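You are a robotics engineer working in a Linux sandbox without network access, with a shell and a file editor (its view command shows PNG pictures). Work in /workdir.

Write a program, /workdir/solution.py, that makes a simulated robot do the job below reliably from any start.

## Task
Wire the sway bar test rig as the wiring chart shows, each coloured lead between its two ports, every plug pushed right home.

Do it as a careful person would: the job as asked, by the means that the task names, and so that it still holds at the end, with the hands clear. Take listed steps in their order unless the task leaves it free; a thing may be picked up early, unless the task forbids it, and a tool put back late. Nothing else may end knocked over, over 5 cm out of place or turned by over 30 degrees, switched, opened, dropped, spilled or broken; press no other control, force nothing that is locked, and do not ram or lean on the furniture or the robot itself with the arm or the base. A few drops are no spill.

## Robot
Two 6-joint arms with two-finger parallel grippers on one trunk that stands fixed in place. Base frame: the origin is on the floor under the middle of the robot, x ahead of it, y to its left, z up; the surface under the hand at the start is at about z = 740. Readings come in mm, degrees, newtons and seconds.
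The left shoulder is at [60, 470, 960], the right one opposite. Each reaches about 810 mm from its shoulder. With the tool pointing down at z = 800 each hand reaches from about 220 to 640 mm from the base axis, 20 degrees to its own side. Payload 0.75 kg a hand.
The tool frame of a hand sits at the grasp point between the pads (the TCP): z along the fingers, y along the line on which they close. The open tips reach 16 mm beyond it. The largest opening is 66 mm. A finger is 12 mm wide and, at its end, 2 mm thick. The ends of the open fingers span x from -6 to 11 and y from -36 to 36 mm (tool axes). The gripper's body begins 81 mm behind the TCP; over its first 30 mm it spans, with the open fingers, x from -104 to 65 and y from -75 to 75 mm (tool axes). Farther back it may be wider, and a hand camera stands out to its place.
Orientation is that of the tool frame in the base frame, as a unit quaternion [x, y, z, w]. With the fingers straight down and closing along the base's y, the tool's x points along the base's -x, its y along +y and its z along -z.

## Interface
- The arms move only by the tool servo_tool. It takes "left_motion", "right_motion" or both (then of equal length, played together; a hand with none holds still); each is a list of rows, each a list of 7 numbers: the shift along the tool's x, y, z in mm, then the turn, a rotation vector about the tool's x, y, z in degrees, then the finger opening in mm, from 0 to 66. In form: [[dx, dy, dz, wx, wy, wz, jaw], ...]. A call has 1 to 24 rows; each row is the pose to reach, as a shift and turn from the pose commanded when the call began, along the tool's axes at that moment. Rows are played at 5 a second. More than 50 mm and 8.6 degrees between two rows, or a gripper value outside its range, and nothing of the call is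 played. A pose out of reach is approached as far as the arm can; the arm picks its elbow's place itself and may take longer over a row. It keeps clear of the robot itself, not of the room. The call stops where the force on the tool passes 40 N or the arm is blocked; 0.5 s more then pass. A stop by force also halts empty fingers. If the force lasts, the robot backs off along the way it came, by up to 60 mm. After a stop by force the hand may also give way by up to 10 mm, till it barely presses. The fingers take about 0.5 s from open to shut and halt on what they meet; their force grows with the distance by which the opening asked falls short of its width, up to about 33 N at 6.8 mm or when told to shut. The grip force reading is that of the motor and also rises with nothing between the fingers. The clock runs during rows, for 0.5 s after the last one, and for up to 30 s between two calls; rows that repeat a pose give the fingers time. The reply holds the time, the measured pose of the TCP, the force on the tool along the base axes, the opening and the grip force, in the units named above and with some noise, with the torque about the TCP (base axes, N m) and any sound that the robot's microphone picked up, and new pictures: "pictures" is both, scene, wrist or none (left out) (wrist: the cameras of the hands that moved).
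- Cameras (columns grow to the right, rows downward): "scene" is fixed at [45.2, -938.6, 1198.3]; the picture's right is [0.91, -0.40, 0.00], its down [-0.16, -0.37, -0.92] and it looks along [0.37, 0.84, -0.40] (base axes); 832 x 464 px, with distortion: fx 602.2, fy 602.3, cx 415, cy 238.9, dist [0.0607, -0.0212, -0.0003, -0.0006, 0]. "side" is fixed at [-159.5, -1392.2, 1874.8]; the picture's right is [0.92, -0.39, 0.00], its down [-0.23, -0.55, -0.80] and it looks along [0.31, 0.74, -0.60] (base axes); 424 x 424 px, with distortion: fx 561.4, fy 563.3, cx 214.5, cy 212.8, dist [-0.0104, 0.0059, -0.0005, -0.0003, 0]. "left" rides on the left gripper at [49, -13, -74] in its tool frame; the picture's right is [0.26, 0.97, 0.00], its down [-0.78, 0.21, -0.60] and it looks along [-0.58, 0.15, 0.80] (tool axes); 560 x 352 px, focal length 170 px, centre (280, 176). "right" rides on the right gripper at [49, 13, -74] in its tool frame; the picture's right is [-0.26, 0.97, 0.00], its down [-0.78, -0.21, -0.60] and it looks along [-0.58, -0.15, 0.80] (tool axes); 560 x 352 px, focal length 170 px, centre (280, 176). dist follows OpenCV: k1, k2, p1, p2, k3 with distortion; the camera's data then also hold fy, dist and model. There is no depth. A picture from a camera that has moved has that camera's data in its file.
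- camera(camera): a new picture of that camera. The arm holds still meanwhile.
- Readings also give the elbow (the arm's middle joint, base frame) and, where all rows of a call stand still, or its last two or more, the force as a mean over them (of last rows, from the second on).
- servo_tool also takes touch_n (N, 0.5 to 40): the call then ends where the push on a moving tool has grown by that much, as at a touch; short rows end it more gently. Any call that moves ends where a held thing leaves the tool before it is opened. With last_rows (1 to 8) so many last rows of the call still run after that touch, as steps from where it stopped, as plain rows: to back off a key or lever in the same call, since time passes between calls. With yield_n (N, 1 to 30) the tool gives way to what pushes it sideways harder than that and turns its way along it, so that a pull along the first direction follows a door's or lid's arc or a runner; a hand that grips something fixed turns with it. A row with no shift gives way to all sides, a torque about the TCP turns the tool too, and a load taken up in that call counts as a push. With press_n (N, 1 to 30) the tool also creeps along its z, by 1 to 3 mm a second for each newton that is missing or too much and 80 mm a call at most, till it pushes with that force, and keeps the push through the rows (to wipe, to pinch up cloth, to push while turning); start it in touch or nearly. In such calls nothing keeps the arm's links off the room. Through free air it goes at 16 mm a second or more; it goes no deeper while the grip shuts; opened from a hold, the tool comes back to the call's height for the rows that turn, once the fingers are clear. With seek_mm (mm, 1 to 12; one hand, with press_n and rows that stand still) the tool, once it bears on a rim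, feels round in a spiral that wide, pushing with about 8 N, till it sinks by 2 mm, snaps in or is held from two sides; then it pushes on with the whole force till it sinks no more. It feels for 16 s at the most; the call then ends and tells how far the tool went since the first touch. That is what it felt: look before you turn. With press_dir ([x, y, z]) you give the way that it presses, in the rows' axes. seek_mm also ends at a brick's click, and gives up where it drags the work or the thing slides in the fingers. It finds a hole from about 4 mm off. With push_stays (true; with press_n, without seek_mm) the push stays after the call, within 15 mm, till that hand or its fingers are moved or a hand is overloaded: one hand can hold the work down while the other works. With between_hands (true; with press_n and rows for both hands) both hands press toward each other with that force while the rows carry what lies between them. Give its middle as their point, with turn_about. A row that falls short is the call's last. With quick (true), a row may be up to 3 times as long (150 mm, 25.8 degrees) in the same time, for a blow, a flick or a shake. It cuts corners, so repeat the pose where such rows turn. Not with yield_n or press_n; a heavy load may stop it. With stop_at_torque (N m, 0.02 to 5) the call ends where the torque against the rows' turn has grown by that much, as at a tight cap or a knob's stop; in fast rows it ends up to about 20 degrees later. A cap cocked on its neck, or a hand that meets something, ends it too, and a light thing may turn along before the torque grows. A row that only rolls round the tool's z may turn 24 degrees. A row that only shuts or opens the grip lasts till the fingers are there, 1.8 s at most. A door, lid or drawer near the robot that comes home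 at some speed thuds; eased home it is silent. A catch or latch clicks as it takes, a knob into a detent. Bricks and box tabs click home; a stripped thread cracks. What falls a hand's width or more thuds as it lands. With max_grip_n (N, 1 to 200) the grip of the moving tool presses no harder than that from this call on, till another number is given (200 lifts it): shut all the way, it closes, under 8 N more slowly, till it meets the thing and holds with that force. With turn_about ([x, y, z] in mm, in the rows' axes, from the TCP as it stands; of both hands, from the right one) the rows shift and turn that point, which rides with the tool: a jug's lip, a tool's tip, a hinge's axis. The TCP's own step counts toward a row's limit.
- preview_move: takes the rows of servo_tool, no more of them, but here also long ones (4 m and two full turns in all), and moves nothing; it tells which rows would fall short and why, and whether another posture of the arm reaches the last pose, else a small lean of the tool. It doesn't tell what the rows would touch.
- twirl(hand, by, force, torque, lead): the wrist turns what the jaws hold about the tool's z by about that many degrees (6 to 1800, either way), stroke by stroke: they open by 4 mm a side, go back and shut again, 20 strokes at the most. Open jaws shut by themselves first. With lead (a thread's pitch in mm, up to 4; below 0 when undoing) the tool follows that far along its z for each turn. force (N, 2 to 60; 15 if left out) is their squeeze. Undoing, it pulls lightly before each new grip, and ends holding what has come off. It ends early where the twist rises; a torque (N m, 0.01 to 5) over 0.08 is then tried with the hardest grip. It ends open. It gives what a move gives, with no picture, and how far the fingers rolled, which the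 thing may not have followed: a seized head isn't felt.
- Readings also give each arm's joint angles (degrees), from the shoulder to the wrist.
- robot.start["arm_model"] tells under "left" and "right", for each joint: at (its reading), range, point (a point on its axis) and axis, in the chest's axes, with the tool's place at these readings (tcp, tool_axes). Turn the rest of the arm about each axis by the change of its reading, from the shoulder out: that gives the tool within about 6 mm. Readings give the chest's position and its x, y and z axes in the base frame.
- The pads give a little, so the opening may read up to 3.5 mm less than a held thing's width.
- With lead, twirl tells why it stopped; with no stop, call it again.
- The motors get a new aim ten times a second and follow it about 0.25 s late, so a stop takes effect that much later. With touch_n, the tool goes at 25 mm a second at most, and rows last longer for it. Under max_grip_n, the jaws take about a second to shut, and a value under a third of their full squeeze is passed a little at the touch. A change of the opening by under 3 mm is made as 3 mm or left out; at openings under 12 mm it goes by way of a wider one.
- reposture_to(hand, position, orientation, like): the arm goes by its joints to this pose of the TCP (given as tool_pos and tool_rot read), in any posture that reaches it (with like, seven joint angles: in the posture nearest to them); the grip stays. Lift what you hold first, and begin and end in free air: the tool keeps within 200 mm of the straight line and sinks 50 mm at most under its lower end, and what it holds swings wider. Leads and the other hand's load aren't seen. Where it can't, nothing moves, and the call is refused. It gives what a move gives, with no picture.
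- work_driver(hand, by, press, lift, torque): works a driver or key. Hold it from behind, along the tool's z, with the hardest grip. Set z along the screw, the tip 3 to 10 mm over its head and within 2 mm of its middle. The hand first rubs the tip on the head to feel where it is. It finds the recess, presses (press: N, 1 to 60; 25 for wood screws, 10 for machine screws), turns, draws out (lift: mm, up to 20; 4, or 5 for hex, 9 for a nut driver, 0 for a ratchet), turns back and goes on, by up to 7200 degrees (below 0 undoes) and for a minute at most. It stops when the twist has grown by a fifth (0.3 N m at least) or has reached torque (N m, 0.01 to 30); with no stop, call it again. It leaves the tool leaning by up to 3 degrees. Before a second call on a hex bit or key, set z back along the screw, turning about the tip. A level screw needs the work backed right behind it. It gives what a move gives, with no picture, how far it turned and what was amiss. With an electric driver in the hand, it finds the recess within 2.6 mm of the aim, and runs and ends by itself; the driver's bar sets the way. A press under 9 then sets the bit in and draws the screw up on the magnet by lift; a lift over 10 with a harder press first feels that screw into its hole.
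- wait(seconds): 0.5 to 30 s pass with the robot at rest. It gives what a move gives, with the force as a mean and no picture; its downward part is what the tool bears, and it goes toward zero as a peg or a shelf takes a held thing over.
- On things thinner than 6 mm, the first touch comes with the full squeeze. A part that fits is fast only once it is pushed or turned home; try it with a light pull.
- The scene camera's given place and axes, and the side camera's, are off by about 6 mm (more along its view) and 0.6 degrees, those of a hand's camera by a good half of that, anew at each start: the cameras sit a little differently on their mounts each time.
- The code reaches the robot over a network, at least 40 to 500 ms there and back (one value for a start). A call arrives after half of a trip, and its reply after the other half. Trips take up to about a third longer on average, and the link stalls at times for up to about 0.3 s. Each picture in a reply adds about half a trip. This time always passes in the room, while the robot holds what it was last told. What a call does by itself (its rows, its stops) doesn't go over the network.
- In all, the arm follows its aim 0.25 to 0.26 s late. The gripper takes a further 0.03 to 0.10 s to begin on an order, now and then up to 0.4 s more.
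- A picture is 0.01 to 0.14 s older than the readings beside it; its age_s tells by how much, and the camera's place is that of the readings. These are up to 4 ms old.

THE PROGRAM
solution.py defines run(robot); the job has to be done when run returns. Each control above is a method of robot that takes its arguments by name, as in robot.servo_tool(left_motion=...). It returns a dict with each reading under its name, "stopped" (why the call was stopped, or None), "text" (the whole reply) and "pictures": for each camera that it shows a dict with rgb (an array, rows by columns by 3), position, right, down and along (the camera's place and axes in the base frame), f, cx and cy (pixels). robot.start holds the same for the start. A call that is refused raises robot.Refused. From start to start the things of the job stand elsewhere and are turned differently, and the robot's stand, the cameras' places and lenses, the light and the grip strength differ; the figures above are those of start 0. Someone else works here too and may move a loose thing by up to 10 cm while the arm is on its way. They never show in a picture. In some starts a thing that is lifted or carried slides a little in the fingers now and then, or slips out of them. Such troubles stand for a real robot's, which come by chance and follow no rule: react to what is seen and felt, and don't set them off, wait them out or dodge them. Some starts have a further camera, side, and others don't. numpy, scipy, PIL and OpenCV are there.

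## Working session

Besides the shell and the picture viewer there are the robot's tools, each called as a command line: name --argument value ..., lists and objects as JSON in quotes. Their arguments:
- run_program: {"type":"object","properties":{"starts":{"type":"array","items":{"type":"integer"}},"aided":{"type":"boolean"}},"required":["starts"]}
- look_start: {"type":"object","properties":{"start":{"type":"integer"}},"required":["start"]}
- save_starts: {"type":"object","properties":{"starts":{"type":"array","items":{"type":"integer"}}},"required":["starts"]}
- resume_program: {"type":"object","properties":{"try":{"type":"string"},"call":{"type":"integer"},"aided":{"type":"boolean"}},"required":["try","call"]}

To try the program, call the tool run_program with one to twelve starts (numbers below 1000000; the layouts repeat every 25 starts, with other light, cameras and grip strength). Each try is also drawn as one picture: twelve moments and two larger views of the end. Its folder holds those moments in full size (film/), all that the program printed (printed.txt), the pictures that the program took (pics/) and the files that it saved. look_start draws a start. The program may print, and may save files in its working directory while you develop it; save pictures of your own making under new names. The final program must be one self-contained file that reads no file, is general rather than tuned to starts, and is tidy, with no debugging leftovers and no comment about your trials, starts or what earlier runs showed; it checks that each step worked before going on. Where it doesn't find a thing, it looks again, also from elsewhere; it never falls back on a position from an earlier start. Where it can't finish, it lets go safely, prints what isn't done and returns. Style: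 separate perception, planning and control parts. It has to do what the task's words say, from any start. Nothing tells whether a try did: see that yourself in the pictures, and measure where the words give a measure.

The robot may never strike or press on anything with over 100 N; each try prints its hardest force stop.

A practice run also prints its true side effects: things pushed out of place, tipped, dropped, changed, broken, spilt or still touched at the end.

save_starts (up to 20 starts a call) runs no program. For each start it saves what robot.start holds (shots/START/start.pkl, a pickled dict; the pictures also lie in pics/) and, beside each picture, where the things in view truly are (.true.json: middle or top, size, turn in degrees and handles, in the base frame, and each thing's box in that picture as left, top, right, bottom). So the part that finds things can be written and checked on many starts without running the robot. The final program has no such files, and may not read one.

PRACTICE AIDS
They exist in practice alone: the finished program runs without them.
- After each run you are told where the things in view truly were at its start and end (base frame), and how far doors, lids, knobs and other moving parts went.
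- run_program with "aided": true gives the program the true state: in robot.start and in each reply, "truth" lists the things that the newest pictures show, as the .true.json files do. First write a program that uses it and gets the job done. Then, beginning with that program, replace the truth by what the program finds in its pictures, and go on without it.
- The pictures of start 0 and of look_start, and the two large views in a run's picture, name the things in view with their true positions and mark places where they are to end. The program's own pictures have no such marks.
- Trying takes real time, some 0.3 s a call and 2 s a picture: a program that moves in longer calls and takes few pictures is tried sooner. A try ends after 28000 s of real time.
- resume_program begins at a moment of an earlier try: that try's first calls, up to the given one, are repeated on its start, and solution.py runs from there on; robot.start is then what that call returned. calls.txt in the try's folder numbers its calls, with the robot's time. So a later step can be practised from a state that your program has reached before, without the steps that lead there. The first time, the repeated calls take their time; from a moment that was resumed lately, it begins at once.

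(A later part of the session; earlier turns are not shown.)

```bash
cd /workdir; cat src/e_arm.py; cat src/a_geometry.py
```

```text
# ======================================================================================
# Control
# ======================================================================================

JOINT_STIFFNESS = np.array([1.45, 5.5, 4.1, 1.27, 2.4, 0.25])  # N m for each degree
# How far each joint's command has to lead it, going down (first row) and going up, and by how much that may vary.
USUAL_LEAD = np.array([[-0.15, -1.1, -0.45, -0.2, -0.3, -0.2], [0.15, 0.35, 0.45, 0.2, 0.1, 0.2]])
LEAD_RANGE = np.array([1.2, 0.9, 1.1, 2.0, 1.1, 1.8])
LEAST_JOINT_STEP = np.array([0.02, 0.02, 0.02, 0.15, 0.05, 0.15])
# Where a pin feels for its socket, sideways and upward of where that is expected.
TOUCHES = ((0, 0), (0, 3), (0, -3), (0, 6), (0, -6), (3, 0), (-3, 0), (0, 9))
# Each push has a force, a sideways sway and a rocking angle; a pin that is pushed straight tends to bind.
FIRST_PUSHES = ((5, 6, 0), (8, 0, 3), (10, 0, 3))
FURTHER_PUSHES = ((10, 0, 3), (12, 0, 3), (14, 0, 3), (14, 6, 5), (16, 0, 5), (18, 6, 3), (20, 0, 5), (22, 0, 3),
                  (24, 0, 2))
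HOVER = 19.0  # the height from which the tool comes down in short steps
CAUGHT_DEPTH, MOST_DEPTH = 8.0, 22.0  # beyond the second, the fingers are sliding along the plug


class Setback(Exception):
    """A step did not work out; the job looks again and goes on from what it finds."""


class Arm:
    """Moves one tool to true poses, in spite of its soft joints and their friction."""

    def __init__(self, robot, side):
        start = robot.start
        self.robot, self.side, self.sign = robot, side, SIDES[side]
        chest = Pose(start["chest position"], np.transpose(start["chest axes"]))
        self.kinematics = Kinematics(start["arm_model"][side], chest)
        self.calibration = Calibration(self.kinematics)
        self.lead = USUAL_LEAD.copy()
        self.hold_ups = []  # the places at which the tool was stopped in what should have been free air
        self._read(start)
        self.command, self.jaw, self.snapped = self.joints, OPEN, False

    def _read(self, reply):
        side = self.side
        self.reading = Pose(reply[side + "_tool_pos"], Rotation.from_quat(reply[side + "_tool_rot"]).as_matrix())
        self.joints = self.kinematics.inverse(self.reading, np.array(reply[side + "_joint angles"])[REAL_JOINTS])
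        self.gap, self.force = reply[side + "_finger_gap"], np.array(reply[side + "_ft_force"])
        self.pictures = reply.get("pictures")

    @property
    def tool(self):
        return self.calibration.tool(self.joints)

    @property
    def holds(self):
        return self.jaw == 0 and self.gap > 0.4

    def raised(self, height=850.0):
        """The tool's pose, lifted to this height if it is lower."""
        tool = self.tool
        return tool.shifted(max(0, height - tool.p[2]) * Z)

    def _call(self, control, **arguments):
        try:
            reply = control(**arguments)
        except self.robot.Refused as refusal:
            raise Setback(f"a move was refused ({refusal})") from refusal
        self._read(reply)
        return reply

    def _between(self, start, goal, stride):
        """Joint commands from one to another, in steps that are short enough for a row."""
        for count in itertools.count(int(abs(goal - start).max() / 12) + 1):
            commands = np.linspace(start, goal, count + 1)
            poses = [self.kinematics.forward(joints) for joints in commands]
            steps = [first.inverse() @ second for first, second in zip(poses, poses[1:])]
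            if all(length(step.p) < stride and length(turn_vector(step.R)) < 6.5 for step in steps):
                return list(commands[1:])

    def _play(self, commands, stride=40.0, hold=0, **options):
        """Leads the joints' command through the given ones. Tells whether it got through unstopped."""
        path = [joints for start, goal in zip([self.command, *commands], commands)
                for joints in self._between(start, goal, stride)] + commands[-1:] * hold
        while path:
            origin = self.kinematics.forward(self.command).inverse()
            poses = [origin @ self.kinematics.forward(joints) for joints in path[:24]]
            rows = [[*pose.p, *turn_vector(pose.R), self.jaw] for pose in poses]
            rows = list(itertools.takewhile(lambda row: length(row[3:6]) < 90, rows))
            reply = self._call(self.robot.servo_tool, **{self.side + "_motion": np.array(rows).tolist()}, **options)
            self.snapped |= "snap" in reply["text"]
            if reply["stopped"] or "out of reach" in reply["text"]:
                dbg("STOP", reply["stopped"], [k + str(v) for k, v in reply.items() if "out of reach" in k])
                if not reply["stopped"]:
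                    self._reset_command()
                self.command = self.joints
                return False
            self.command, path = path[len(rows) - 1], path[len(rows):]
        return True

    def _reset_command(self):
        """Makes the pose that is read the commanded one."""
        orientation, posture = Rotation.from_matrix(self.reading.R).as_quat(), np.insert(self.joints, 2, 0)
        self._call(self.robot.reposture_to, hand=self.side, position=self.reading.p.tolist(),
                   orientation=orientation.tolist(), like=posture.tolist())

    def _aim(self, goal, start):
        """The joint command that makes the joints go from `start` to `goal` and stay there."""
        return goal + self.lead[(goal > start).astype(int), range(6)]

    def travel(self, *poses, stride=40.0, **options):
        """Goes through some poses in free air: straight, except where that would strain the arm."""
        path, last = [self.joints], self.tool
        for pose in poses:
            count = int(length(pose.p - last.p) / (2.8 * stride)) + 1
            for share in np.linspace(0, 1, count + 1)[1:]:
                joints = self.calibration.joints(last.toward(pose, share), EASY_POSTURE)
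                if comfortable(joints) or (share == 1 and pose is poses[-1]):
                    path.append(joints)
            last = pose
        if not self._play([self._aim(goal, start) for start, goal in zip(path, path[1:])], stride, 1, **options):
            self.give_up("the arm was stopped on its way")

    def step(self, pose, learn=True):
        """Makes a short, exact move, and learns from it how much lead the joints need here."""
        goal = self.calibration.joints(pose, self.joints)
        moving = abs(goal - self.joints) > LEAST_JOINT_STEP
        which = (goal > self.joints).astype(int), np.arange(6)
        if not self._play([np.where(moving, self._aim(goal, self.joints), self.command)], stride=15):
            self.give_up("the arm met something")
        if learn:
            self.lead[which] += 0.7 * moving * np.clip(self.command - self.joints - self.lead[which], -0.6, 0.6)
            self.limit_lead(1.0)

    def limit_lead(self, share):
        self.lead = USUAL_LEAD + np.clip(self.lead - USUAL_LEAD, -share * LEAD_RANGE, share * LEAD_RANGE)

    def give_up(self, reason):
        self.hold_ups.append(self.tool.p)
        raise Setback(reason)

    def push(self, poses, force, place):
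        """Goes through some poses against what it touches, with the joints wound up for this force at this place."""
        goals = [self.calibration.joints(pose, self.joints) for pose in poses]
        ahead = self.calibration.joints(poses[0].shifted(5 * unit(force)), self.joints)
        wind = self._aim(ahead, goals[0]) - ahead + self.kinematics.torques(self.joints, force, place) / JOINT_STIFFNESS
        return self._play([goal + wind for goal in goals], stride=8, hold=2)

    def relax(self):
        self._play([self.joints + self.lead.mean(0)], stride=20)

    def set_jaw(self, opening):
        self.jaw = opening
        self._play([self.command], hold=2)

    def look(self):
        self._play([self.command], pictures="wrist")
        return self.calibration.place(Picture(self.pictures[self.side], self.reading, self.joints, self.gap))


def come_down(arm, tool, up=Z):
    """Brings the tool down to a pose from right over it, as far as it goes without pressing on anything."""
    for _ in range(2):
        if abs((tool.inverse() @ arm.tool).p[1]) > 2.5:
            arm.step(tool.shifted(HOVER * up))
    for height in (9, 3, 0):
        arm.step(tool.shifted(height * up), learn=height > 5)
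        if arm.force @ up > 12:
            break


def close_on(arm, grip):
    """Lowers the fingers round a plug or a cord and shuts them."""
    arm.jaw = grip.opening
    arm.travel(grip.tool.shifted(HOVER * grip.up), stride=20)
    come_down(arm, grip.tool, grip.up)
    dbg("  down err", (grip.tool.inverse() @ arm.tool).p, (arm.tool.p - grip.tool.p)[2])
    if (arm.tool.p - grip.tool.p) @ grip.up > 6:
        raise Setback("the fingers came down on something")
    arm.set_jaw(0)
    dbg("  gap", arm.gap)


def let_go(arm, opening=22.0):
    """Opens the fingers and draws them off what they held."""
    arm.relax()
    arm.set_jaw(opening)
    arm.limit_lead(0.6)
    away = arm.tool @ Pose(-30 * Z)
    arm.travel(away, away.shifted(40 * Z), stride=20)


def held_pose(tool, plug_pose):
    """A plug's pose in the frame of the tool whose fingers have squared it up."""
    held = tool.inverse() @ plug_pose
    along, across = unit(held.R[:, 0] * [1, 0, 1]), np.sign(held.R[1, 1]) * Y
    return Pose(held.p * [1, 0, 1], np.c_[along, across, np.cross(along, across)])


class Insertion:
    """An arm's work at a socket. `entering` is the plug's pose with its pin's tip in the mouth."""

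    def __init__(self, arm, entering, held):
        self.arm, self.mouth, self.held = arm, entering @ Pose(PIN_TIP * X), held @ Pose(PIN_TIP * X)
        self.stopped = arm.snapped = False

    @property
    def tip(self):
        """The pin's tip: its depth, and how far it lies beside and over the socket's axis."""
        return (self.mouth.inverse() @ self.arm.tool @ self.held).p

    def tool_at(self, depth, aside=0.0, pitch=0.0):
        return self.mouth @ Pose((depth, aside, 0), turn(pitch * Y)) @ self.held.inverse()

    def bear(self, force, sway, rock):
        """Bears on the plug along its pin, swaying it and rocking it about its tip."""
        depth = self.tip[0] + np.sign(force)
        poses = [self.tool_at(depth, way * sway, way * rock) for way in (0, 1, 1, -1, -1, 0)]
        self.stopped = not self.arm.push(poses, force * self.mouth.R[:, 0], self.mouth @ (depth * X))
        dbg("  push", force, self.tip, "SNAP" * self.arm.snapped)
        if not self.arm.holds:
            raise Setback("the plug has slipped out of the fingers")

    def line_up(self):
        """Brings the pin's tip right in front of the mouth, then up to it."""
        for _ in range(3):
            self.arm.travel(self.tool_at(-19), stride=15)
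            for depth in (-14, -10, -6):
                self.arm.step(self.tool_at(depth), learn=depth > -14)
            dbg("  lined", self.tip)
            if length(self.tip[1:]) < 1:
                break
        if length(self.tip - [-6, 0, 0]) > 7:
            self.arm.give_up("the plug is held back by its cord")
        for depth in (-3, -1, 1, 3):
            self.arm.step(self.tool_at(depth), learn=False)
            dbg("  creep", depth, self.tip)
            if depth - self.tip[0] > 1.5:
                break

    def enter(self):
        """Feels for the socket till the pin is caught in it."""
        expected = self.mouth
        for aside, up in TOUCHES:
            self.mouth, before = expected @ Pose((0, aside, up)), np.nan
            dbg("  touch", aside, up)
            self.line_up()
            for push in FIRST_PUSHES:
                self.bear(*push)
                depth, off_axis, _ = self.tip
                if depth > CAUGHT_DEPTH and abs(off_axis) > 5:
                    raise Setback("the plug has turned in the fingers")
                if self.arm.snapped or depth > CAUGHT_DEPTH or depth > max(before + 1, CAUGHT_DEPTH - 2):
                    return
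                if depth < before + 0.7 and depth < 3:
                    break
                before = depth
            self.arm.relax()
        raise Setback("the pin did not find the socket")

    def push_home(self, most, deepest=MOST_DEPTH):
        """Pushes ever harder till the plug snaps in, and once more to bed it. Tells whether it snapped."""
        for force, sway, rock in FURTHER_PUSHES:
            if self.arm.snapped:
                self.bear(force, 0, 2)
                break
            if force > most or self.tip[0] > deepest:
                break
            self.bear(force, sway, rock)
            if self.stopped:
                break
        self.arm.relax()
        return self.arm.snapped

    def draw_out(self, most):
        """Pulls with up to so much force. Tells whether the plug came out."""
        start = self.tip[0]
        for force in range(6, most + 1, 3):
            self.bear(-force, 0, 3 * (force > 6))
            if self.stopped or self.tip[0] < start - 9:
                break
        self.arm.relax()
        if self.tip[0] > start - 9:
            return False
        self.arm.travel(self.arm.tool.shifted(-max(0, self.tip[0] + 25) * self.mouth.R[:, 0]), stride=10)
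        return True


"""Wires the sway bar test rig as its chart shows.

The file has five parts: geometry, perception, planning, control, and the job that joins them.
Lengths are in mm, angles in degrees and forces in N; places are in the base frame unless noted.
"""
import itertools
from collections import Counter
from contextlib import suppress
from dataclasses import dataclass, field, replace

import cv2
import numpy as np
from scipy import ndimage
from scipy.optimize import least_squares
from scipy.spatial.transform import Rotation

# ======================================================================================
# Geometry
# ======================================================================================

X, Y, Z = np.eye(3)
SIDES = {"left": 1, "right": -1}
REAL_JOINTS = [0, 1, 3, 4, 5, 6]


def turn(vector):
    """The rotation matrix of a rotation vector."""
    return cv2.Rodrigues(np.radians(np.asarray(vector, float)))[0]


def turn_vector(matrix):
    """The rotation vector of a rotation matrix."""
    return Rotation.from_matrix(matrix).as_rotvec(degrees=True)


def length(vector):
    return np.linalg.norm(vector, axis=-1)


def unit(vector):
    return vector / np.maximum(length(vector), 1e-9)[..., None]


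def box_corners(xs, ys, zs):
    return np.array(list(itertools.product(xs, ys, zs)), float)


class Pose:
    """A place and its axes. `a @ b` carries a pose or points b from a's frame into a's parent's."""

    def __init__(self, p=(0, 0, 0), R=np.eye(3)):
        self.p, self.R = np.array(p, float), R

    def __matmul__(self, other):
        if isinstance(other, Pose):
            return Pose(self.R @ other.p + self.p, self.R @ other.R)
        return np.asarray(other, float) @ self.R.T + self.p

    def inverse(self):
        return Pose(-self.R.T @ self.p, self.R.T)

    def shifted(self, shift):
        return Pose(self.p + shift, self.R)

    def toward(self, other, share):
        """The pose that lies this share of the way to another."""
        return Pose(self.p + share * (other.p - self.p), self.R @ turn(share * turn_vector(self.R.T @ other.R)))

    @property
    def heading(self):
        return np.degrees(np.arctan2(self.R[1, 0], self.R[0, 0]))

    @property
    def pitch(self):
        return np.degrees(np.arcsin(np.clip(self.R[2, 0], -1, 1)))


def lying(place, heading, pitch=0.0):
    """The pose whose x axis has this heading and rises by this pitch."""
    return Pose(place, turn(heading * Z) @ turn(-pitch * Y))


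def hand_pose(place, heading=0.0, tilt=20.0, roll=0.0):
    """A tool pose with the fingers down, their tips tilted forward and rolled about the heading."""
    return Pose(place, turn(heading * Z) @ turn(roll * X) @ turn(-tilt * Y) @ np.diag([-1.0, 1.0, -1.0]))


class Kinematics:
    """One arm's chain of joints."""

    def __init__(self, model, chest):
        self.points = chest @ np.array(model["point"])[REAL_JOINTS]
        self.axes = unit(np.array(model["axis"])[REAL_JOINTS] @ chest.R.T)
        self.rest = np.array(model["at"])[REAL_JOINTS]
        self.tool = chest @ Pose(model["tcp"], Rotation.from_matrix(np.transpose(model["tool_axes"])).as_matrix())

    def _chain(self, joints):
        moved, axes, points = Pose(), [], []
        for axis, point, angle in zip(self.axes, self.points, joints - self.rest):
            axes.append(moved.R @ axis)
            points.append(moved @ point)
            R = turn(axis * angle)
            moved = moved @ Pose(point - R @ point, R)
        return moved @ self.tool, np.array(axes), np.array(points)

    def forward(self, joints):
        return self._chain(joints)[0]

    def inverse(self, pose, joints):
        """The joint angles, near the given ones, that come closest to a tool pose."""
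        joints = np.array(joints, float)
        for _ in range(40):
            tool, axes, points = self._chain(joints)
            error = np.r_[pose.p - tool.p, 3 * turn_vector(pose.R @ tool.R.T)]
            if abs(error).max() < 0.01:
                break
            jacobian = np.c_[np.radians(np.cross(axes, tool.p - points)), 3 * axes].T
            change = np.linalg.solve(jacobian.T @ jacobian + 0.01 * np.eye(6), jacobian.T @ error)
            joints += change * min(1, 15 / max(abs(change).max(), 1e-9))
        return joints

    def torques(self, joints, force, place):
        """The joint torques (N m) with which the tool exerts a force at a place."""
        _, axes, points = self._chain(joints)
        return np.cross(axes, place - points) @ force / 1000
```

```bash
cd /workdir; cat src/c_plugs.py; cat src/dbg.py; cat build.sh; cat dev/b3.sh; cat dev/ed.py
```

```text
# ======================================================================================
# Perception: leads and plugs
# ======================================================================================

GREYS = {"white", "black"}
COLOURS = ("red", "yellow", "green", "blue", "white", "black")


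def rod(start, start_radius, end, end_radius):
    """The corners of a round piece along x."""
    angles = np.radians(np.arange(0, 360, 30))
    return np.array([[x, radius * np.cos(a), radius * np.sin(a)]
                     for x, radius in ((start, start_radius), (end, end_radius)) for a in angles])


# A plug's frame lies half way between the end of its boot and the tip of its pin, with x along the pin.
PLUG_HALF_WIDTH, PIN_TIP, PIN_LENGTH = 7.0, 28.0, 16.0
PLUG_BODY = np.concatenate([box_corners((-16, 12), (-5.3, 5.3), (-5.3, 5.3)),
                            box_corners((-14.5, 10.5), (-6.8, 6.8), (-5.3, 5.3)),
                            box_corners((-14.5, 10.5), (-5.3, 5.3), (-6.8, 6.8))])
PLUG_BOOT, PLUG_CORD, PLUG_PIN = rod(-28, 2.7, -16, 4.5), rod(-38, 2, -28, 2), rod(12, 2, 27.5, 2)
PLUG_SPACE = box_corners((-34, 28), (-11, 11), (-10, 11))
AROUND_X, AROUND_Y = np.mgrid[-42:17.0, -24:25.0]
SHADE_SHIFT = 1.3 * X  # the shade at a plug's near end makes its colour show so much too far back


def ramp(value, none, full):
    return np.clip((value - none) / (full - none), 0, 1)


def table_height(rig):
    return rig.p[2] - SOCKET_HEIGHT


def at_socket(rig, socket, depth=PIN_LENGTH, roll=0.0):
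    """The pose of a plug whose pin is so deep in a socket."""
    return rig @ Pose(SOCKETS[socket] + (depth - PIN_TIP) * X, turn(roll * X))


def on_bench(points, rig):
    """Whether places lie on the part of the table where leads can be."""
    x, y, _ = np.moveaxis(rig.inverse() @ points, -1, 0)
    return (x > -290) & (x < 110) & (abs(y) < 540)


def behind_rig(points, eye, rig):
    """Whether the rig's boxes hide some places from an eye."""
    points, eye = rig.inverse() @ points, rig.inverse() @ eye
    shares = (RIG_BOUNDS - eye) / (points - eye + 1e-9)[..., None, :]
    enter, leave = shares.min(-2).max(-1), shares.max(-2).min(-1)
    return (enter < leave) & (leave > 0) & (enter < 1)


class View:
    """A picture sorted by colour. `shares` tells for each lead's colour how much of each pixel has it."""

    def __init__(self, picture, rig, solids=()):
        self.picture = picture
        height, width = picture.rgb.shape[:2]
        pixels = np.mgrid[:height, :width][::-1].reshape(2, -1).T
        ground = picture.on_plane(pixels, table_height(rig) * Z, Z).reshape(height, width, 3)
        ahead = (ground - picture.camera.p) @ picture.camera.R[:, 2] > 0
        self.hidden = picture.covered_by([*picture.fingers(), *solids], 1)
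        self.hidden |= ~(ahead & on_bench(ground, rig)) | behind_rig(ground, picture.camera.p, rig)
        self.shares, self.tinted = self._sort(cv2.GaussianBlur(picture.rgb, (0, 0), 0.7), ~self.hidden)
        self.things = np.minimum(sum(self.shares.values()), 1)

    @staticmethod
    def _sort(rgb, shown):
        """Hues are judged against the wood, which cancels the camera's cast and the shadows."""
        hues = rgb[shown] / (rgb[shown][:, 1:2] + 1e-3)
        logs = np.log(rgb / np.median(hues, axis=0) + 4)
        redder, bluer, light = logs[..., 0] - logs[..., 1], logs[..., 2] - logs[..., 1], np.log(rgb.mean(2) + 4)
        wood = shown & (np.hypot(redder, bluer) < 0.07) & (light > np.median(light[shown]) - 0.8)
        weight = wood.astype(np.float32) + 1e-4
        wood_light = np.where(wood, light, np.median(light[shown]))
        light -= cv2.GaussianBlur(wood_light * weight, (0, 0), 11) / cv2.GaussianBlur(weight, (0, 0), 11)
        shares = {"red": ramp(redder, 0.15, 0.6),
                  "yellow": ramp(-bluer, 0.15, 0.55) * ramp(abs(redder), 0.35, 0.25),
                  "green": ramp(-redder - 0.5 * bluer, 0.22, 0.6) * ramp(-redder, 0.25, 0.35) * ramp(bluer, 0.35, 0.2),
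                  "blue": ramp(bluer, 0.3, 0.6) * ramp(-redder, 0.15, 0.25)}
        plain = 1 - cv2.dilate(np.max(list(shares.values()), axis=0), np.ones((5, 5), np.uint8))
        grey = ramp(0.8 * bluer - 0.45 * redder, 0.04, 0.16)
        shares["white"] = plain * grey * ramp(light, -0.3, -0.1)
        shares["black"] = plain * np.maximum(grey * ramp(light, -0.15, -0.35), ramp(light, -0.6, -1.0))
        return {colour: np.float32(share * shown) for colour, share in shares.items()}, np.float32(1 - plain)

    def telling(self, colour):
        """How far each pixel can tell whether a thing of this colour lies there, since nothing else covers it."""
        covered = np.maximum(self.things - self.shares[colour], self.tinted * (colour in GREYS))
        return np.float32(~self.hidden * (1 - covered.clip(0, 1)))

    def at(self, image, places):
        """What an image of this view has at a list or a grid of places; 0 outside of it."""
        pixels = self.picture.project(places)
        return self.picture.sample(np.float32(image), pixels if pixels.ndim == 3 else pixels[None])

    def metal_at_pin(self, plug):
        """How much of a plug's pin shows in a grey that is not its lead's colour."""
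        greys = sum(self.shares[grey] for grey in GREYS - {plug.colour})
        return self.at(greys, plug.pose @ box_corners(range(17, 27), (-1, 0, 1), [0])).mean()

    def shows_well(self, pose):
        """Whether a plug at this pose would show whole, and steeply from above."""
        body, offset = pose @ PLUG_BODY, self.picture.camera.p - pose.p
        in_view = length(offset) < 1.4 * offset[2] and self.picture.shows(self.picture.project(body), 10).all()
        return in_view and self.at(self.hidden, body).max() == 0

    def from_above(self, image, xs, ys, height):
        """An image of this view, laid on a level grid."""
        return self.at(image, np.dstack([*np.meshgrid(xs, ys, indexing="ij"), np.full((len(xs), len(ys)), height)]))


class Outline:
    """Compares a plug's outline, at poses near a given one, with the pixels of its colour in a view.

    The pixels of a twin, a second plug of that colour at a known pose, are left out.
    """

    def __init__(self, view, colour, pose, reach=38.0, twin=None):
        self.picture = view.picture
        region = self.picture.covered_by([pose @ box_corners((-reach, reach), (-reach / 2, reach / 2), (-12, 12))])
        rows, columns = np.nonzero(region)
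        self.scale = self.picture.focal / length(pose.p - self.picture.camera.p)
        self.pixels = np.c_[columns, rows].astype(np.float32)
        self.share, self.weight = view.shares[colour][region], view.telling(colour)[region]
        self.least_body_share = 0.6 if colour == "black" else 0.85  # the gloss on a black plug hides its colour
        if twin is not None:
            self.weight = self.weight * (self.distance(twin) > 1.5)

    def distance(self, pose, parts=(PLUG_BODY, PLUG_BOOT, PLUG_CORD)):
        """How many pixels each pixel lies outside the outline."""
        distances = []
        for part in parts:
            corners = cv2.convexHull(self.picture.project(pose @ part).astype(np.float32))[:, 0]
            normals = unit(np.roll(corners, -1, axis=0) - corners)[:, ::-1] * np.float32([1, -1])
            distances.append((normals @ self.pixels.T - (corners * normals).sum(1)[:, None]).max(0))
        return np.min(distances, axis=0)

    def misfit(self, *poses, bleed=0.0):
        """`bleed` is by how many pixels the colour spreads beyond the plugs."""
        distance = np.min([self.distance(pose) for pose in poses], axis=0).astype(float)
        return self.weight * (ramp(distance - bleed, 1.2, -1.2) - self.share)

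    def judge(self, pose):
        """The match, about 1 for a true plug and 0 for none, and the area (mm2) of the body that shows."""
        distance = self.distance(pose) / self.scale
        body = self.weight * (self.distance(pose, [PLUG_BODY]) < -0.5)
        boot = self.weight * (self.distance(pose, [PLUG_BOOT, PLUG_CORD]) < -0.5) * (body == 0)
        rim = self.weight * (distance > 1.5) * (distance < 5)
        body_share, boot_share, rim_share = (part @ self.share / (part.sum() + 3) for part in (body, boot, rim))
        match = 0.25 * boot_share - 0.5 * max(0, self.least_body_share - body_share)
        alone, on_its_cord = 0.75 * body_share - rim_share, 0.55 * body_share - 0.25 * rim_share
        return match + max(alone, on_its_cord), body.sum() / self.scale ** 2


def fit_plug(outline, pose, spread):
    """Refines a plug's pose. `spread` tells how far it may be off: shifts along and turns about its axes."""
    spread = np.array(spread, float)
    free = np.flatnonzero(spread)

    def moved(values):
        change = np.zeros(6)
        change[free] = values[:-1] - 100
        return pose @ Pose(change[:3], turn(change[3:]))

    def misfit(values):
        return np.r_[outline.misfit(moved(values), bleed=values[-1] - 100), (values - 100) / np.r_[spread[free], 1]]

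    return moved(least_squares(misfit, np.full(len(free) + 1, 100.0), diff_step=1e-3, max_nfev=12, xtol=1e-4).x)


@dataclass
class Plug:
    colour: str
    pose: Pose
    match: float = 1.0
    area: float = 0.0
    clutter: np.ndarray = None

    @property
    def likely(self):
        return self.match > 0.6 and self.area > 100

    @property
    def trust(self):
        return self.match * min(self.area / 350, 1) ** 0.5


def clutter_around(view, colour, pose):
    """How much of other things shows on a plug and beside it, at AROUND_X by AROUND_Y in its frame."""
    own = view.picture.covered_by([pose @ part for part in (PLUG_BODY, PLUG_BOOT, PLUG_CORD, PLUG_PIN)], 3)
    others = np.where(own, sum(share for name, share in view.shares.items()
                               if name != colour and {name, colour} != GREYS), view.things)
    heights = np.where(abs(AROUND_Y) <= PLUG_HALF_WIDTH, PLUG_HALF_WIDTH, -4.0)
    return view.at(others, pose @ np.dstack([AROUND_X, AROUND_Y, heights]))


def follow_cord(view, plug):
    """Places along a plug's cord as far as it shows.

    Each has a pose with x toward the plug, the way from the plug's middle, and how much hides or crowds the cord there.
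    """
    step, bends, own = 6.0, np.radians([0, 10, -10, 22, -22]), view.shares[plug.colour]
    gain = own + 0.4 * (1 - view.telling(plug.colour)) - 0.45
    ways, angles, scores = plug.pose @ [[[-30, 0, -3]]], np.radians([plug.pose.heading + 180]), np.zeros(1)
    for _ in range(24):
        angles = angles[:, None] + bends
        ends = ways[:, -1:] + step * np.dstack([np.cos(angles), np.sin(angles), 0 * angles])
        scores = scores[:, None] + view.at(gain, ends) - 3 * bends ** 2
        best = np.unravel_index(np.argsort(-scores, axis=None)[:150], scores.shape)
        ways, angles, scores = np.concatenate([ways[best[0]], ends[best][:, None]], 1), angles[best], scores[best]
    way, places, xs = ways[0], [], range(-9, 10, 3)
    for i in range(1, np.cumsum(view.at(gain, way)).argmax()):
        place = lying(way[i], np.degrees(np.arctan2(*(way[i - 1] - way[i + 1])[1::-1])))
        beside = view.at(view.things + view.hidden, place @ box_corners(xs, (-14, -11, -8, 8, 11, 14), [0])).mean()
        along = view.at(view.things - own, place @ box_corners(xs, range(-6, 7, 2), [0])).mean()
        places.append((place, 30 + step * i, 1 - view.at(own, way[i - 1:i + 2]).min() + 4 * (beside + along)))
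    return places


def thick_places(view, colour, rig):
    """The middles of the patches of a colour on the table that are thicker than a cord."""
    camera, height = view.picture.camera.p, table_height(rig) + PLUG_HALF_WIDTH
    reach = 1.6 * (camera[2] - height)
    xs, ys = (np.arange(middle - reach, middle + reach) for middle in camera[:2])
    disc = cv2.getStructuringElement(cv2.MORPH_ELLIPSE, (11, 11)).astype(np.float32)
    thick, telling = (cv2.filter2D(view.from_above(image, xs, ys, height), -1, disc / disc.sum())
                      for image in (view.shares[colour], view.telling(colour)))
    middles = cv2.GaussianBlur(thick, (0, 0), 4) * (thick > 0.62 * np.maximum(telling, 0.6))
    places = [np.array([xs[i], ys[j], height])
              for i, j in np.argwhere((middles == ndimage.maximum_filter(middles, 13)) & (middles > 0))]
    return [place for place in places if length(place - camera) < 2 * (camera[2] - height)]


def plug_at(view, colour, place, twin=None):
    """The plug that fits the pixels round a place best; where its two ends look alike, the pin's metal decides."""
    guesses = [lying(place, heading) @ Pose(on * X) for heading in range(0, 360, 15) for on in (2, -7, 11)]
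    around = Outline(view, colour, guesses[0], 60, twin)
    guess, plugs = min(guesses, key=lambda pose: length(around.misfit(pose))), []
    for start in (guess, guess @ Pose(-4 * X, turn(180 * Z))):
        pose = fit_plug(Outline(view, colour, start, twin=twin), start, (10, 10, 0, 0, 0, 30))
        plugs.append(Plug(colour, pose, *Outline(view, colour, pose, twin=twin).judge(pose)))
    return max(plugs, key=lambda plug: (plug.likely, plug.trust + 0.2 * view.metal_at_pin(plug)))


def pair_at(view, place, plug):
    """The two plugs, side by side, that fit the pixels round a place better than a doubtful single one, or None."""
    around = Outline(view, plug.colour, plug.pose, 80)
    guesses = [[lying(place, heading) @ Pose((2 + side * stagger, side * 8, 0)) for side in (1, -1)]
               for heading in range(0, 360, 15) for stagger in (0, 4, -4, 8, -8)]
    guess = min(guesses, key=lambda poses: length(around.misfit(*poses)))
    if length(around.misfit(*guess)) > length(around.misfit(plug.pose)):
        return None
    first, second = (Plug(plug.colour, pose) for pose in guess)
    for _ in range(3):
        first, second = second, plug_at(view, plug.colour, first.pose @ (-2 * X), twin=second.pose)
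    pair = distinct([first, second])
    return pair if len(pair) == 2 and all(one.match > 0.72 and one.area > 200 for one in pair) else None


def find_plugs(view, colour, rig):
    """The plugs of one colour that lie on the table in a view. Two that lie close together show as one patch."""
    found = []
    for place in thick_places(view, colour, rig):
        plug = plug_at(view, colour, place)
        doubtful = plug.match < 0.8 and plug.area > 200
        found += (pair_at(view, place, plug) if doubtful else None) or [plug]
    return distinct([replace(plug, pose=plug.pose @ Pose(SHADE_SHIFT), clutter=clutter_around(view, colour, plug.pose))
                     for plug in found if plug.likely])


def distinct(plugs):
    """The plugs, best first, without those that lie where a better one does."""
    kept = []
    for plug in sorted(plugs, key=lambda plug: -plug.trust):
        if all(length(plug.pose.p - other.pose.p) > 12 for other in kept):
            kept.append(plug)
    return kept


def find_again(view, plug, rig):
    """A plug as another view shows it, or None where it doesn't show at about its pose."""
    for other in find_plugs(view, plug.colour, rig):
        if length(other.pose.p - plug.pose.p) < 12 and other.pose.R[:, 0] @ plug.pose.R[:, 0] > 0.7:
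            return other
    return None


def find_cord(view, colour, tool):
    """A tool pose for gripping a cord, shifted sideways to where the cord shows; None where it doesn't."""
    offsets = np.arange(-20, 21.0)
    places = tool @ box_corners(range(-6, 7, 2), offsets, [13]).reshape(-1, len(offsets), 3)
    shares = ndimage.gaussian_filter1d(view.at(view.shares[colour], places).mean(0), 1)
    best = np.argmax(shares - abs(offsets) / 100)
    dbg("  cord aside", offsets[best], shares[best])
    return tool @ Pose(offsets[best] * Y) if shares[best] > 0.3 else None


def seated_depth(view, colour, rig, socket):
    """How deep the pin of a plug of this colour sticks in a socket, or None where that doesn't show well."""
    outline = Outline(view, colour, at_socket(rig, socket, PIN_LENGTH / 2))
    pose = min((at_socket(rig, socket, depth) for depth in range(0, 22, 2)), key=lambda p: length(outline.misfit(p)))
    pose = fit_plug(outline, pose, (5, 0.3, 0, 0, 0, 0.5))
    depth, (match, area) = (rig.inverse() @ pose @ (PIN_TIP * X + SHADE_SHIFT))[0], outline.judge(pose)
    dbg("  seated", socket, colour, depth, match, area)
    return depth if match > 0.7 and area > 150 else None


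def ring_shows(picture, rig, socket):
    """Whether a socket's ring shows whole, which it does not behind a plug that is home."""
    rings = find_rings(picture, rig, SOCKET_Y[socket], reach=(24, 24))
    return any(named == socket for named, _ in name_rings_by_place(picture, rings, rig, tolerance=6))




# ---- dev only
import pickle as _pickle, time as _time, traceback as _tb
np.set_printoptions(suppress=True, precision=1, linewidth=250, legacy='1.25')
_LINES = []
def dbg(*a):
    f = lambda v: '%.2f' % v if isinstance(v, (float, np.floating)) else str(v)
    _LINES.append('%d ' % (len(SPY.log) - 1) + ' '.join(map(f, a)))
def dbg_cal(job):
    _pickle.dump((job.bench.rig.p, job.bench.rig.heading, {a.side: a.calibration.values for a in job.arms}), open('cal.pkl', 'wb'))
class _Spy:
    def __init__(s, robot): s.r = robot; s.start = robot.start; s.Refused = robot.Refused; s.log = [('start', {}, s.strip(robot.start))]
    def strip(s, rep): return dict(rep, pictures={k: {a: b for a, b in v.items() if a != 'rgb'} for k, v in (rep.get('pictures') or {}).items()})
    def __getattr__(s, name):
        def f(**kw):
            rep = getattr(s.r, name)(**kw); s.log.append((name, kw, s.strip(rep))); return rep
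        return f
_run = run
def run(robot):
    spy = _Spy(robot); globals()['SPY'] = spy; t = _time.time()
    try: _run(spy)
    except Exception: _LINES.append(_tb.format_exc()); print('CRASH', _tb.format_exc()[-200:])
    finally:
        open('dbg.txt', 'w').write('\n'.join(_LINES) + '\n')
        _pickle.dump(spy.log, open('log.pkl', 'wb')); print('calls', len(spy.log), 'clock', spy.log[-1][2].get('clock'), 'real', round(_time.time() - t), 'setbacks', sum('SETBACK' in l for l in _LINES))
#!/bin/bash
cd /workdir/src; cat [a-f]_*.py dbg.py > ../solution.py; python3 -c "import ast;ast.parse(open('/workdir/solution.py').read())"
#!/bin/bash
# one line per move
python3 - "$@" <<'P'
import sys,re
for run in sys.argv[1:]:
    print('==',run); out=[]; ns=0
    for l in open('/workdir/runs/%s/dbg.txt'%run):
        w=l.split()
        if len(w)<2 or w[1] in('creep','lined','down','rings'): continue
        if w[1]=='MOVE': out.append(' '.join([w[0],w[2][0]]+w[3:]).replace(' None','')); np_=0
        elif w[1]=='PRESS': out.append(re.sub(r'snapped=|home=|seen=|depth=|rue|alse|(?<=\.\d)\d+','',l.strip())); np_=0
        elif w[1]=='survey': out.append(l.strip().replace("'","").replace('.0','')[:110])
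        elif not out: continue
        elif w[1]=='plug': m=re.search(r'\] (\S+) moved \[(.*?)\] (\S+) grip \[\s*(\S+).*?\] (\d+) (\S+)(.*)',l); out[-1]+=' h%.0f mv%s t%s al%s c%s%s'%(float(m[1]),m[2].split()[0],m[3],m[4],m[6],m[7].rstrip())
        elif w[1]=='gap': out[-1]+=' g'+w[2][:-1]
        elif w[1]=='touch': out[-1]+=' T'
        elif w[1]=='push': out[-1]=re.sub(r' p\S*$','',out[-1])+' p%s:%s%s'%(w[2],','.join('%.0f'%float(x) for x in re.search(r'\[(.*?)\]',l)[1].split()),'S'*('SNAP' in l))
        elif w[1]=='seated': out[-1]+=' s%s:%.0f'%(w[2],float(w[4]))+'?'*(float(w[5])<.7 or float(w[6])<150)
        elif w[1]=='STOP': out[-1]+=' STOP'+''.join(re.findall(r'\d+ N',l)[:1])
        else: out[-1]+=' '+' '.join(w[1:])[:60]
    print('\n'.join(o[:260] for o in out))
P
class Ed:
    def __init__(s,name): s.p='/workdir/src/'+name; s.s=open(s.p).read()
    def sub(s,a,b):
        assert s.s.count(a)==1,(s.s.count(a),a); s.s=s.s.replace(a,b)
    def between(s,a,b,new):
        i=s.s.index(a); j=s.s.index(b,i) if b else len(s.s); s.s=s.s[:i]+new+s.s[j:]
    def save(s): open(s.p,'w').write(s.s)
```

```bash
cd /workdir; cat src/b_calib.py src/c_wiring.py; ls runs | tail -30; cat dev/t4.py dev/t19.py
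```

```text
# ======================================================================================
# Perception: pictures, the rig, and how the arms and their cameras truly sit
# ======================================================================================

# The rig's frame lies in the middle of its row of sockets, with x pointing into the boxes.
SOCKET_Y = 300.0 - np.array([0, 45, 125, 170, 215, 260, 340, 385, 430, 475, 555, 600])
SOCKETS = SOCKET_Y[:, None] * Y
SOCKET_HEIGHT = 35.0
RING_RADIUS, HOLE_RADIUS = 8.0, 2.7
RIG_BOUNDS = np.array([(-1.5, -338, -SOCKET_HEIGHT - 1), (90, 338, 42)])

# A finger in the tool frame, with y counted outward from its pad: two convex parts, and two straight edges.
FINGER_BLADE = np.array([[-3, 0.5, 16], [-3, 2.5, 16], [8, 0.5, 16], [8, 2.7, 16],
                         [-28, 7.5, -54], [-20, 26, -40], [20, 5, -39], [18.5, 26, -38]])
FINGER_ROOT = np.array([[20, 5, -39], [19.5, 26, -38], [26, 6, -44], [26, 28, -44], [28, 7, -52], [28, 30, -52],
                        [-28, 7.5, -54], [-25, 30, -54], [-22, 8, -81], [19, 8, -81], [22, 42, -81], [-22, 42, -81]])
FINGER_EDGES = np.array([[[-4.8, 1.1, 10], [-26.7, 7.3, -50]], [[9.0, 4.7, 11], [17.8, 23.0, -32]]])


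def on_finger(points, finger, gap):
    """Points of a finger (+1 or -1) in the tool frame, at this opening."""
    return (points + gap / 2 * Y) * [1, finger, 1]


class Picture:
    """A hand camera's picture. `camera` is where it was taken from: x right, y down, z along."""

    def __init__(self, data, tool, joints, gap):
        self.rgb = np.asarray(data["rgb"], np.float32)
        self.focal, self.centre = data["f"], np.array([data["cx"], data["cy"]]) - 0.5
        self.joints, self.gap, self.tool = joints, gap, tool
        self.camera = Pose(data["position"], np.transpose([data["right"], data["down"], data["along"]]))
        self.given_mount = tool.inverse() @ self.camera

    def project(self, points, camera=None):
        seen = (camera or self.camera).inverse() @ points
        return self.focal * seen[..., :2] / np.maximum(seen[..., 2:], 1.0) + self.centre

    def sample(self, image, pixels):
        pixels = pixels.astype(np.float32)
        return cv2.remap(image, pixels[..., 0], pixels[..., 1], cv2.INTER_LINEAR)

    def on_plane(self, pixels, point, normal):
        """Where the rays through some pixels meet a plane."""
        rays = np.c_[(pixels - self.centre) / self.focal, np.ones(len(pixels))] @ self.camera.R.T
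        return self.camera.p + rays * ((point - self.camera.p) @ normal / (rays @ normal))[:, None]

    def shows(self, pixels, margin=0):
        size = np.array(self.rgb.shape[1::-1])
        return ((pixels >= margin) & (pixels <= size - 1 - margin)).all(-1)

    def covered_by(self, solids, margin=0):
        """The mask of the pixels that some convex solids cover."""
        mask = np.zeros(self.rgb.shape[:2], np.uint8)
        for corners in solids:
            points = np.linspace(corners[:, None], corners, 9).reshape(-1, 3)
            points = points[(points - self.camera.p) @ self.camera.R[:, 2] > 3]
            if len(points):
                outline = cv2.convexHull(np.rint(16 * self.project(points).clip(-2e4, 2e4)).astype(np.int32))
                cv2.fillConvexPoly(mask, outline, 1, shift=4)
        return cv2.dilate(mask, np.ones((3, 3), np.uint8), iterations=margin) > 0

    def fingers(self):
        return [self.tool @ on_finger(part, finger, self.gap) for finger in (1, -1)
                for part in (FINGER_BLADE, FINGER_ROOT)]


class Calibration:
    """An arm's joint offsets (6), the turn (3) and shift (3) of its camera's mount, and the lean of its stand (2)."""

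    SPREAD = np.array([3.0] * 6 + [0.4] * 3 + [3.0] * 3 + [0.4] * 2)

    def __init__(self, kinematics, values=0 * SPREAD):
        self.kinematics, self.values = kinematics, values
        shoulder = kinematics.points[1]
        self.stand = Pose(shoulder, turn([*values[12:], 0])) @ Pose(-shoulder)

    def tool(self, joints):
        """Where the tool truly is at these joint readings."""
        return self.stand @ self.kinematics.forward(joints + self.values[:6])

    def joints(self, tool, near):
        """The joint readings at which the tool truly is at this pose."""
        return self.kinematics.inverse(self.stand.inverse() @ tool, near + self.values[:6]) - self.values[:6]

    def mount(self, picture):
        given = picture.given_mount
        return Pose(given.p + self.values[9:12], turn(self.values[6:9]) @ given.R)

    def camera(self, picture):
        return self.tool(picture.joints) @ self.mount(picture)

    def place(self, picture):
        """Gives a picture the true poses of its tool and camera."""
        picture.tool, picture.camera = self.tool(picture.joints), self.camera(picture)
        return picture


def peak_offset(before, peak, after):
    return 0.5 * (before - after) / min(before - 2 * peak + after, -1e-9)


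def find_rings(picture, rig, middle=0.0, reach=(480, 80), least=0.72):
    """The pixels of the white socket rings in a part of the rig's face."""
    step, half = 0.7, 17
    radius = np.hypot(*np.mgrid[-half:half + 1, -half:half + 1]) * step
    ring = np.clip((RING_RADIUS - radius) / step + 0.5, 0, 1) * np.clip((radius - HOLE_RADIUS) / step + 0.5, 0, 1)
    ring = cv2.GaussianBlur(ring.astype(np.float32), (0, 0), 0.9 / step)
    zs, ys = np.mgrid[-reach[1]:reach[1]:step, middle - reach[0]:middle + reach[0]:step]
    face = picture.sample(picture.rgb.min(2), picture.project(rig @ np.dstack([0 * ys, ys, zs])))
    score = cv2.matchTemplate(face, ring, cv2.TM_CCOEFF_NORMED)
    found = []
    for i, j in np.argwhere((score == ndimage.maximum_filter(score, 15)) & (score > least)):
        inner = 0 < i < score.shape[0] - 1 and 0 < j < score.shape[1] - 1
        if inner and face[i:i + 2 * half, j:j + 2 * half].std() > 6:
            found.append([0, ys[0, j + half] + step * peak_offset(*score[i, j - 1:j + 2]),
                          zs[i + half, 0] + step * peak_offset(*score[i - 1:i + 2, j])])
    pixels = picture.project(rig @ np.reshape(found, (-1, 3)))
    pixels = pixels[picture.shows(pixels, 8)]
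    columns, rows = np.rint(pixels).astype(int).T
    return pixels[~picture.covered_by(picture.fingers(), 6)[rows, columns]]


def name_rings_by_pattern(picture, pixels, rig):
    """Pairs (socket, pixel), from the uneven spacing of the sockets; none where that is in doubt."""
    if len(pixels) < 5:
        return []
    first, second = np.array(list(itertools.permutations(range(len(pixels)), 2))).T
    upper, lower = np.array(list(itertools.combinations(range(12), 2))).T
    scores = {}
    for swing in np.arange(-9, 10, 3):
        face = rig @ Pose(R=turn(swing * Z))
        local = face.inverse() @ picture.on_plane(pixels, face.p, face.R[:, 0])
        rings = local[:, 1] + 1j * local[:, 2]
        scale = (rings[second] - rings[first])[:, None] / (SOCKET_Y[lower] - SOCKET_Y[upper])
        for pair, span in np.argwhere(abs(scale - 1) < 0.35):
            along = (rings - rings[first[pair]]) / scale[pair, span] + SOCKET_Y[upper[span]]
            distance = abs(along[:, None] - SOCKET_Y)
            near = np.flatnonzero(distance.min(1) < 4)
            naming = tuple(zip(distance.argmin(1)[near], near))
            shift = abs(rings[near] - along[near]).mean()
            score = (1 - (distance.min(1)[near] / 4) ** 2).sum() - (shift / 120) ** 2
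            scores[naming] = max(score, scores.get(naming, score))
    best = max(scores, key=scores.get, default=())
    rival = max((score for naming, score in scores.items() if not set(naming) & set(best)), default=0)
    return [(socket, pixels[i]) for socket, i in best] if len(best) >= 5 and scores[best] > rival + 0.5 else []


def name_rings_by_place(picture, pixels, rig, tolerance=12.0):
    """Pairs (socket, pixel) of the rings that lie where a socket is expected."""
    distance = length(picture.on_plane(pixels, rig.p, rig.R[:, 0])[:, None] - rig @ SOCKETS)
    return [(row.argmin(), pixel) for row, pixel in zip(distance, pixels) if row.min() < tolerance]


def count_explained(picture, named, rig, calibration):
    """How many of a picture's named rings lie right where a rig's pose and a calibration put them."""
    expected = picture.project(rig @ SOCKETS[[socket for socket, _ in named]], calibration.camera(picture))
    return (length(expected - [pixel for _, pixel in named]) < 0.8).sum()


def find_finger_edges(pictures):
    """Triples (finger, edge, pixels) along the fingers' outlines, which stay sharp in the pictures' mean."""
    picture, grey = pictures[0], np.mean([p.rgb.mean(2) for p in pictures], axis=0)
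    shares, offsets = np.linspace(0, 1, 30), np.arange(-30, 30.1, 0.5)
    steps = np.arange(len(offsets))
    lines = np.rint(steps[:, None, None] + (steps - steps[:, None])[..., None] * shares).astype(int)
    found = []
    for finger, edge in itertools.product((1, -1), FINGER_EDGES):
        start, end, inside = picture.project(on_finger(np.r_[edge, [[0, 8, -15]]], finger, picture.gap),
                                             picture.given_mount)
        normal = unit(end - start)[::-1] * [1, -1]
        normal *= np.sign((start - inside) @ normal)
        pixels = start + shares[:, None] * (end - start)
        profile = picture.sample(grey, pixels[:, None] + offsets[:, None] * normal)
        rise = np.maximum(ndimage.gaussian_filter1d(profile, 2.5, axis=1, order=1), 1e-3)
        support = np.sqrt(rise)[np.arange(len(shares)), lines].sum(-1)
        line = lines[np.unravel_index(support.argmax(), support.shape)]
        weight = rise ** 3 * (abs(steps - line[:, None]) <= 4)
        found.append((finger, edge, pixels + (weight @ offsets / weight.sum(1))[:, None] * normal))
    return found


def adjust(calibrations, rig, sightings, edges):
    """Fits both arms' calibrations and the rig's pose to what was seen.

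    sightings: triples (side, picture, named rings); edges: for each side, a picture and its finger edges.
    """
    def unpack(values):
        fitted = {side: Calibration(calibrations[side].kinematics, part)
                  for side, part in zip(SIDES, np.split(values[4:], 2))}
        return fitted, lying(values[:3], values[3])

    def misfit(values):
        fitted, pose = unpack(values)
        parts = [values[4:] / np.tile(Calibration.SPREAD, 2), [(values[2] - rig.p[2]) / 2]]
        for side, picture, named in sightings:
            expected = picture.project(pose @ SOCKETS[[socket for socket, _ in named]], fitted[side].camera(picture))
            parts.append((expected - [pixel for _, pixel in named]).ravel() / 0.2)
        for side, (picture, found) in edges.items():
            for finger, edge, pixels in found:
                start, end = picture.project(on_finger(edge, finger, picture.gap), fitted[side].mount(picture))
                parts.append((pixels[::3] - start) @ (unit(end - start)[::-1] * [1, -1]) / 0.6)
        return np.concatenate(parts)

    values = np.concatenate([rig.p, [rig.heading]] + [calibrations[side].values for side in SIDES])
    for loss in ("soft_l1", "cauchy"):
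        values = least_squares(misfit, values, loss=loss, f_scale=2, max_nfev=25, ftol=1e-4).x
    return unpack(values)


# ======================================================================================
# Perception: the chart
# ======================================================================================

# The chart draws the rig's four boxes to scale, with a white dot for each socket and a coloured line below it.
CHART = Pose((170, 0, 130), turn(27 * Y))
CHART_BOXES = ((0, 1), (2, 5), (6, 9), (10, 11))
INK_HUES = {"red": (-0.82, 0.38, 0.44), "yellow": (-0.52, -0.29, 0.81),
            "green": (0.46, -0.81, 0.35), "blue": (0.58, 0.21, -0.79)}


def name_ink(ink):
    """The colour of an ink that takes these shares of red, green and blue from the paper."""
    hue = ink - ink.mean()
    if length(hue) > 0.05:
        return max(INK_HUES, key=lambda colour: hue @ INK_HUES[colour])
    return "black" if ink.mean() > 0.32 else "white"


def draw_boxes(scale):
    """The chart's boxes and dots at so many pixels to a mm of the rig, and the pixels of the dots."""
    def pixel(y, z):
        return np.rint(scale * np.c_[345 - y, 78 - z + 0 * y]).astype(int)

    drawing, dots = np.ones(pixel(-345, -22)[0, ::-1], np.float32), pixel(SOCKET_Y, 0)
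    for first, last in CHART_BOXES:
        corners = pixel(SOCKET_Y[first] + 30, 69)[0], pixel(SOCKET_Y[last] - 30, -16)[0]
        cv2.rectangle(drawing, *(corner.tolist() for corner in corners), 0.3 if first else 0.5, -1)
    for dot in dots:
        cv2.circle(drawing, dot.tolist(), round(9 * scale), 1.0, -1)
    return cv2.GaussianBlur(drawing, (0, 0), 3 * scale), dots


def best_match(image, pattern):
    """How well a pattern matches where it does best, and its corner's pixel there."""
    grain = np.float32(5 * (np.indices(image.shape).sum(0) % 2))  # keeps blank parts from matching anything
    _, score, _, corner = cv2.minMaxLoc(cv2.matchTemplate(image + grain, pattern, cv2.TM_CCOEFF_NORMED))
    return score, np.array(corner)


def read_chart(picture, rig):
    """The colour that the chart gives each socket, or None where the picture leaves a doubt."""
    zs, ys = np.mgrid[220:-120:-1.0, 330:-330:-1.0]
    board = picture.sample(picture.rgb, picture.project(rig @ CHART @ np.dstack([0 * ys, ys, zs])))
    board = cv2.copyMakeBorder(cv2.GaussianBlur(board, (0, 0), 0.8), *[20] * 4, cv2.BORDER_CONSTANT)
    grey = board.mean(2)
    scale = max(np.arange(0.36, 0.75, 0.01), key=lambda scale: best_match(grey, draw_boxes(scale)[0])[0])
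    drawing, dots = draw_boxes(scale)
    score, corner = best_match(grey, drawing)
    if score < 0.5 or corner.min() < 8 or (corner + drawing.shape[::-1] > np.array(grey.shape[::-1]) - 15).any():
        return None
    colours = []
    for first, last in CHART_BOXES:
        top, left, right = round(52 * scale), dots[first, 0] - round(40 * scale), dots[last, 0] + round(40 * scale)
        near = grey[corner[1] + top - 6:corner[1] + len(drawing) + 6, corner[0] + left - 8:corner[0] + right + 8]
        shift = best_match(near, drawing[top:, left:right])[1] - (8, 6)
        for column, row in dots[first:last + 1] + corner + shift + (0, round(25 * scale)):
            strip = board[row - 1:row + 2, column - round(22 * scale):column + round(22 * scale) + 1].mean(0)
            inks = 1 - strip / (np.percentile(strip, 85, axis=0) + 1)
            colours.append(name_ink(max(inks[len(inks) // 2 - 4:len(inks) // 2 + 5], key=np.sum)))
    return colours if sorted(colours) == sorted(2 * COLOURS) else None


022_start86
023_start77
024_start77
025_start77
026_start57
027_start61
028_start100
028_start102
028_start103
028_start104
028_start105
028_start106
028_start107
028_start108
028_start109
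028_start110
028_start111
028_start126
029_start125
029_start127
029_start128
029_start129
029_start130
029_start131
029_start132
029_start133
029_start134
029_start135
029_start136
029_start151
from lib import *
import time
class A: pass
for run in sys.argv[1:] or ['014_start%d'%i for i in (0,2,4,7,9,11)]:
    P,rig,cal,log=loadrun(run); arms=[]
    for s in SIDES:
        a=A(); a.side=s; a.sign=SIDES[s]; a.calibration=cal[s]; arms.append(a)
    b=Bench(rig,'red yellow red white black green yellow black white blue green blue'.split())
    for p in P[21:31]: b.update(b.view(p))
    print(run,len(b.loose)); busy=arms[0]; out=[]; t=time.time()
    for k in range(20):
        m=plan_move(arms,b,busy) if b.loose else None
        if not m: break
        busy=m.arm; b.loose=[p for p in b.loose if p is not m.plug]
        out.append('%s %s%s>%s %.1f'%(m.arm.side[0],m.plug.colour,m.plug.pose.p[:2].round().astype(int).tolist(),m.socket,m.cost))
        if m.taker:
            near=plan_place(m,b); p=min(P[21:31],key=lambda p:length(p.tool.p[:2]-near))
            tool=plan_spot(m.arm,m.taker,Plug(m.plug.colour,USUAL_HOLD),b,b.view(p),near); q=tool@USUAL_HOLD; out.append('spot %s %d'%(q.p[:2].round(),q.heading))
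            b.loose.append(Plug(m.plug.colour,lying(q.p,q.heading),1,400,0*AROUND_X))
        else: b.filled[m.socket]=Seat()
    print(' | '.join(out).replace(', ',','),round(time.time()-t))
from lib import *
W='red yellow red white black green yellow black white blue green blue'.split()
class A: pass
ims=[]
for d in sorted(glob.glob('/workdir/runs/028_*')):
    run=d.split('/')[-1]; ev=events(run); P,rig,cal,log=loadrun(run)
    arms=[]
    for s in SIDES: a=A(); a.side=s; a.sign=SIDES[s]; a.calibration=cal[s]; arms.append(a)
    for c,k,l in ev:
        if k=='MOVE' and 'left yellow' in l and 'LAYOUT right' in l:
            b=Bench(rig,W); b.filled={int(x.split()[2]):Seat(True,True,True) for cc,kk,x in ev if kk=='seated' and cc<=c and float(x.split()[4])>8 and float(x.split()[5])>.6}
            b.order=plan_order(b); p=[p for p in P if p.call>c][0]
            old=[x for cc,kk,x in ev if kk=='spot' and cc>c][0]
            near=np.array([rig.p[0]-150,-60 if '-90' not in old else -80]); t=time.time()
            tool=plan_spot(arms[0],arms[1],Plug('yellow',USUAL_HOLD),b,b.view(p),near); pose=tool@USUAL_HOLD
            print(run,sorted(b.filled),old.strip(),'->',pose.p.round(),round(pose.heading),round(time.time()-t,1),flush=True)
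            im=bgr(p); draw(im,p,pose); ims.append(im[::-1,::-1][10:340,60:500])
mont(ims,'/workdir/pics/a.png',4,1,rot=False)
```

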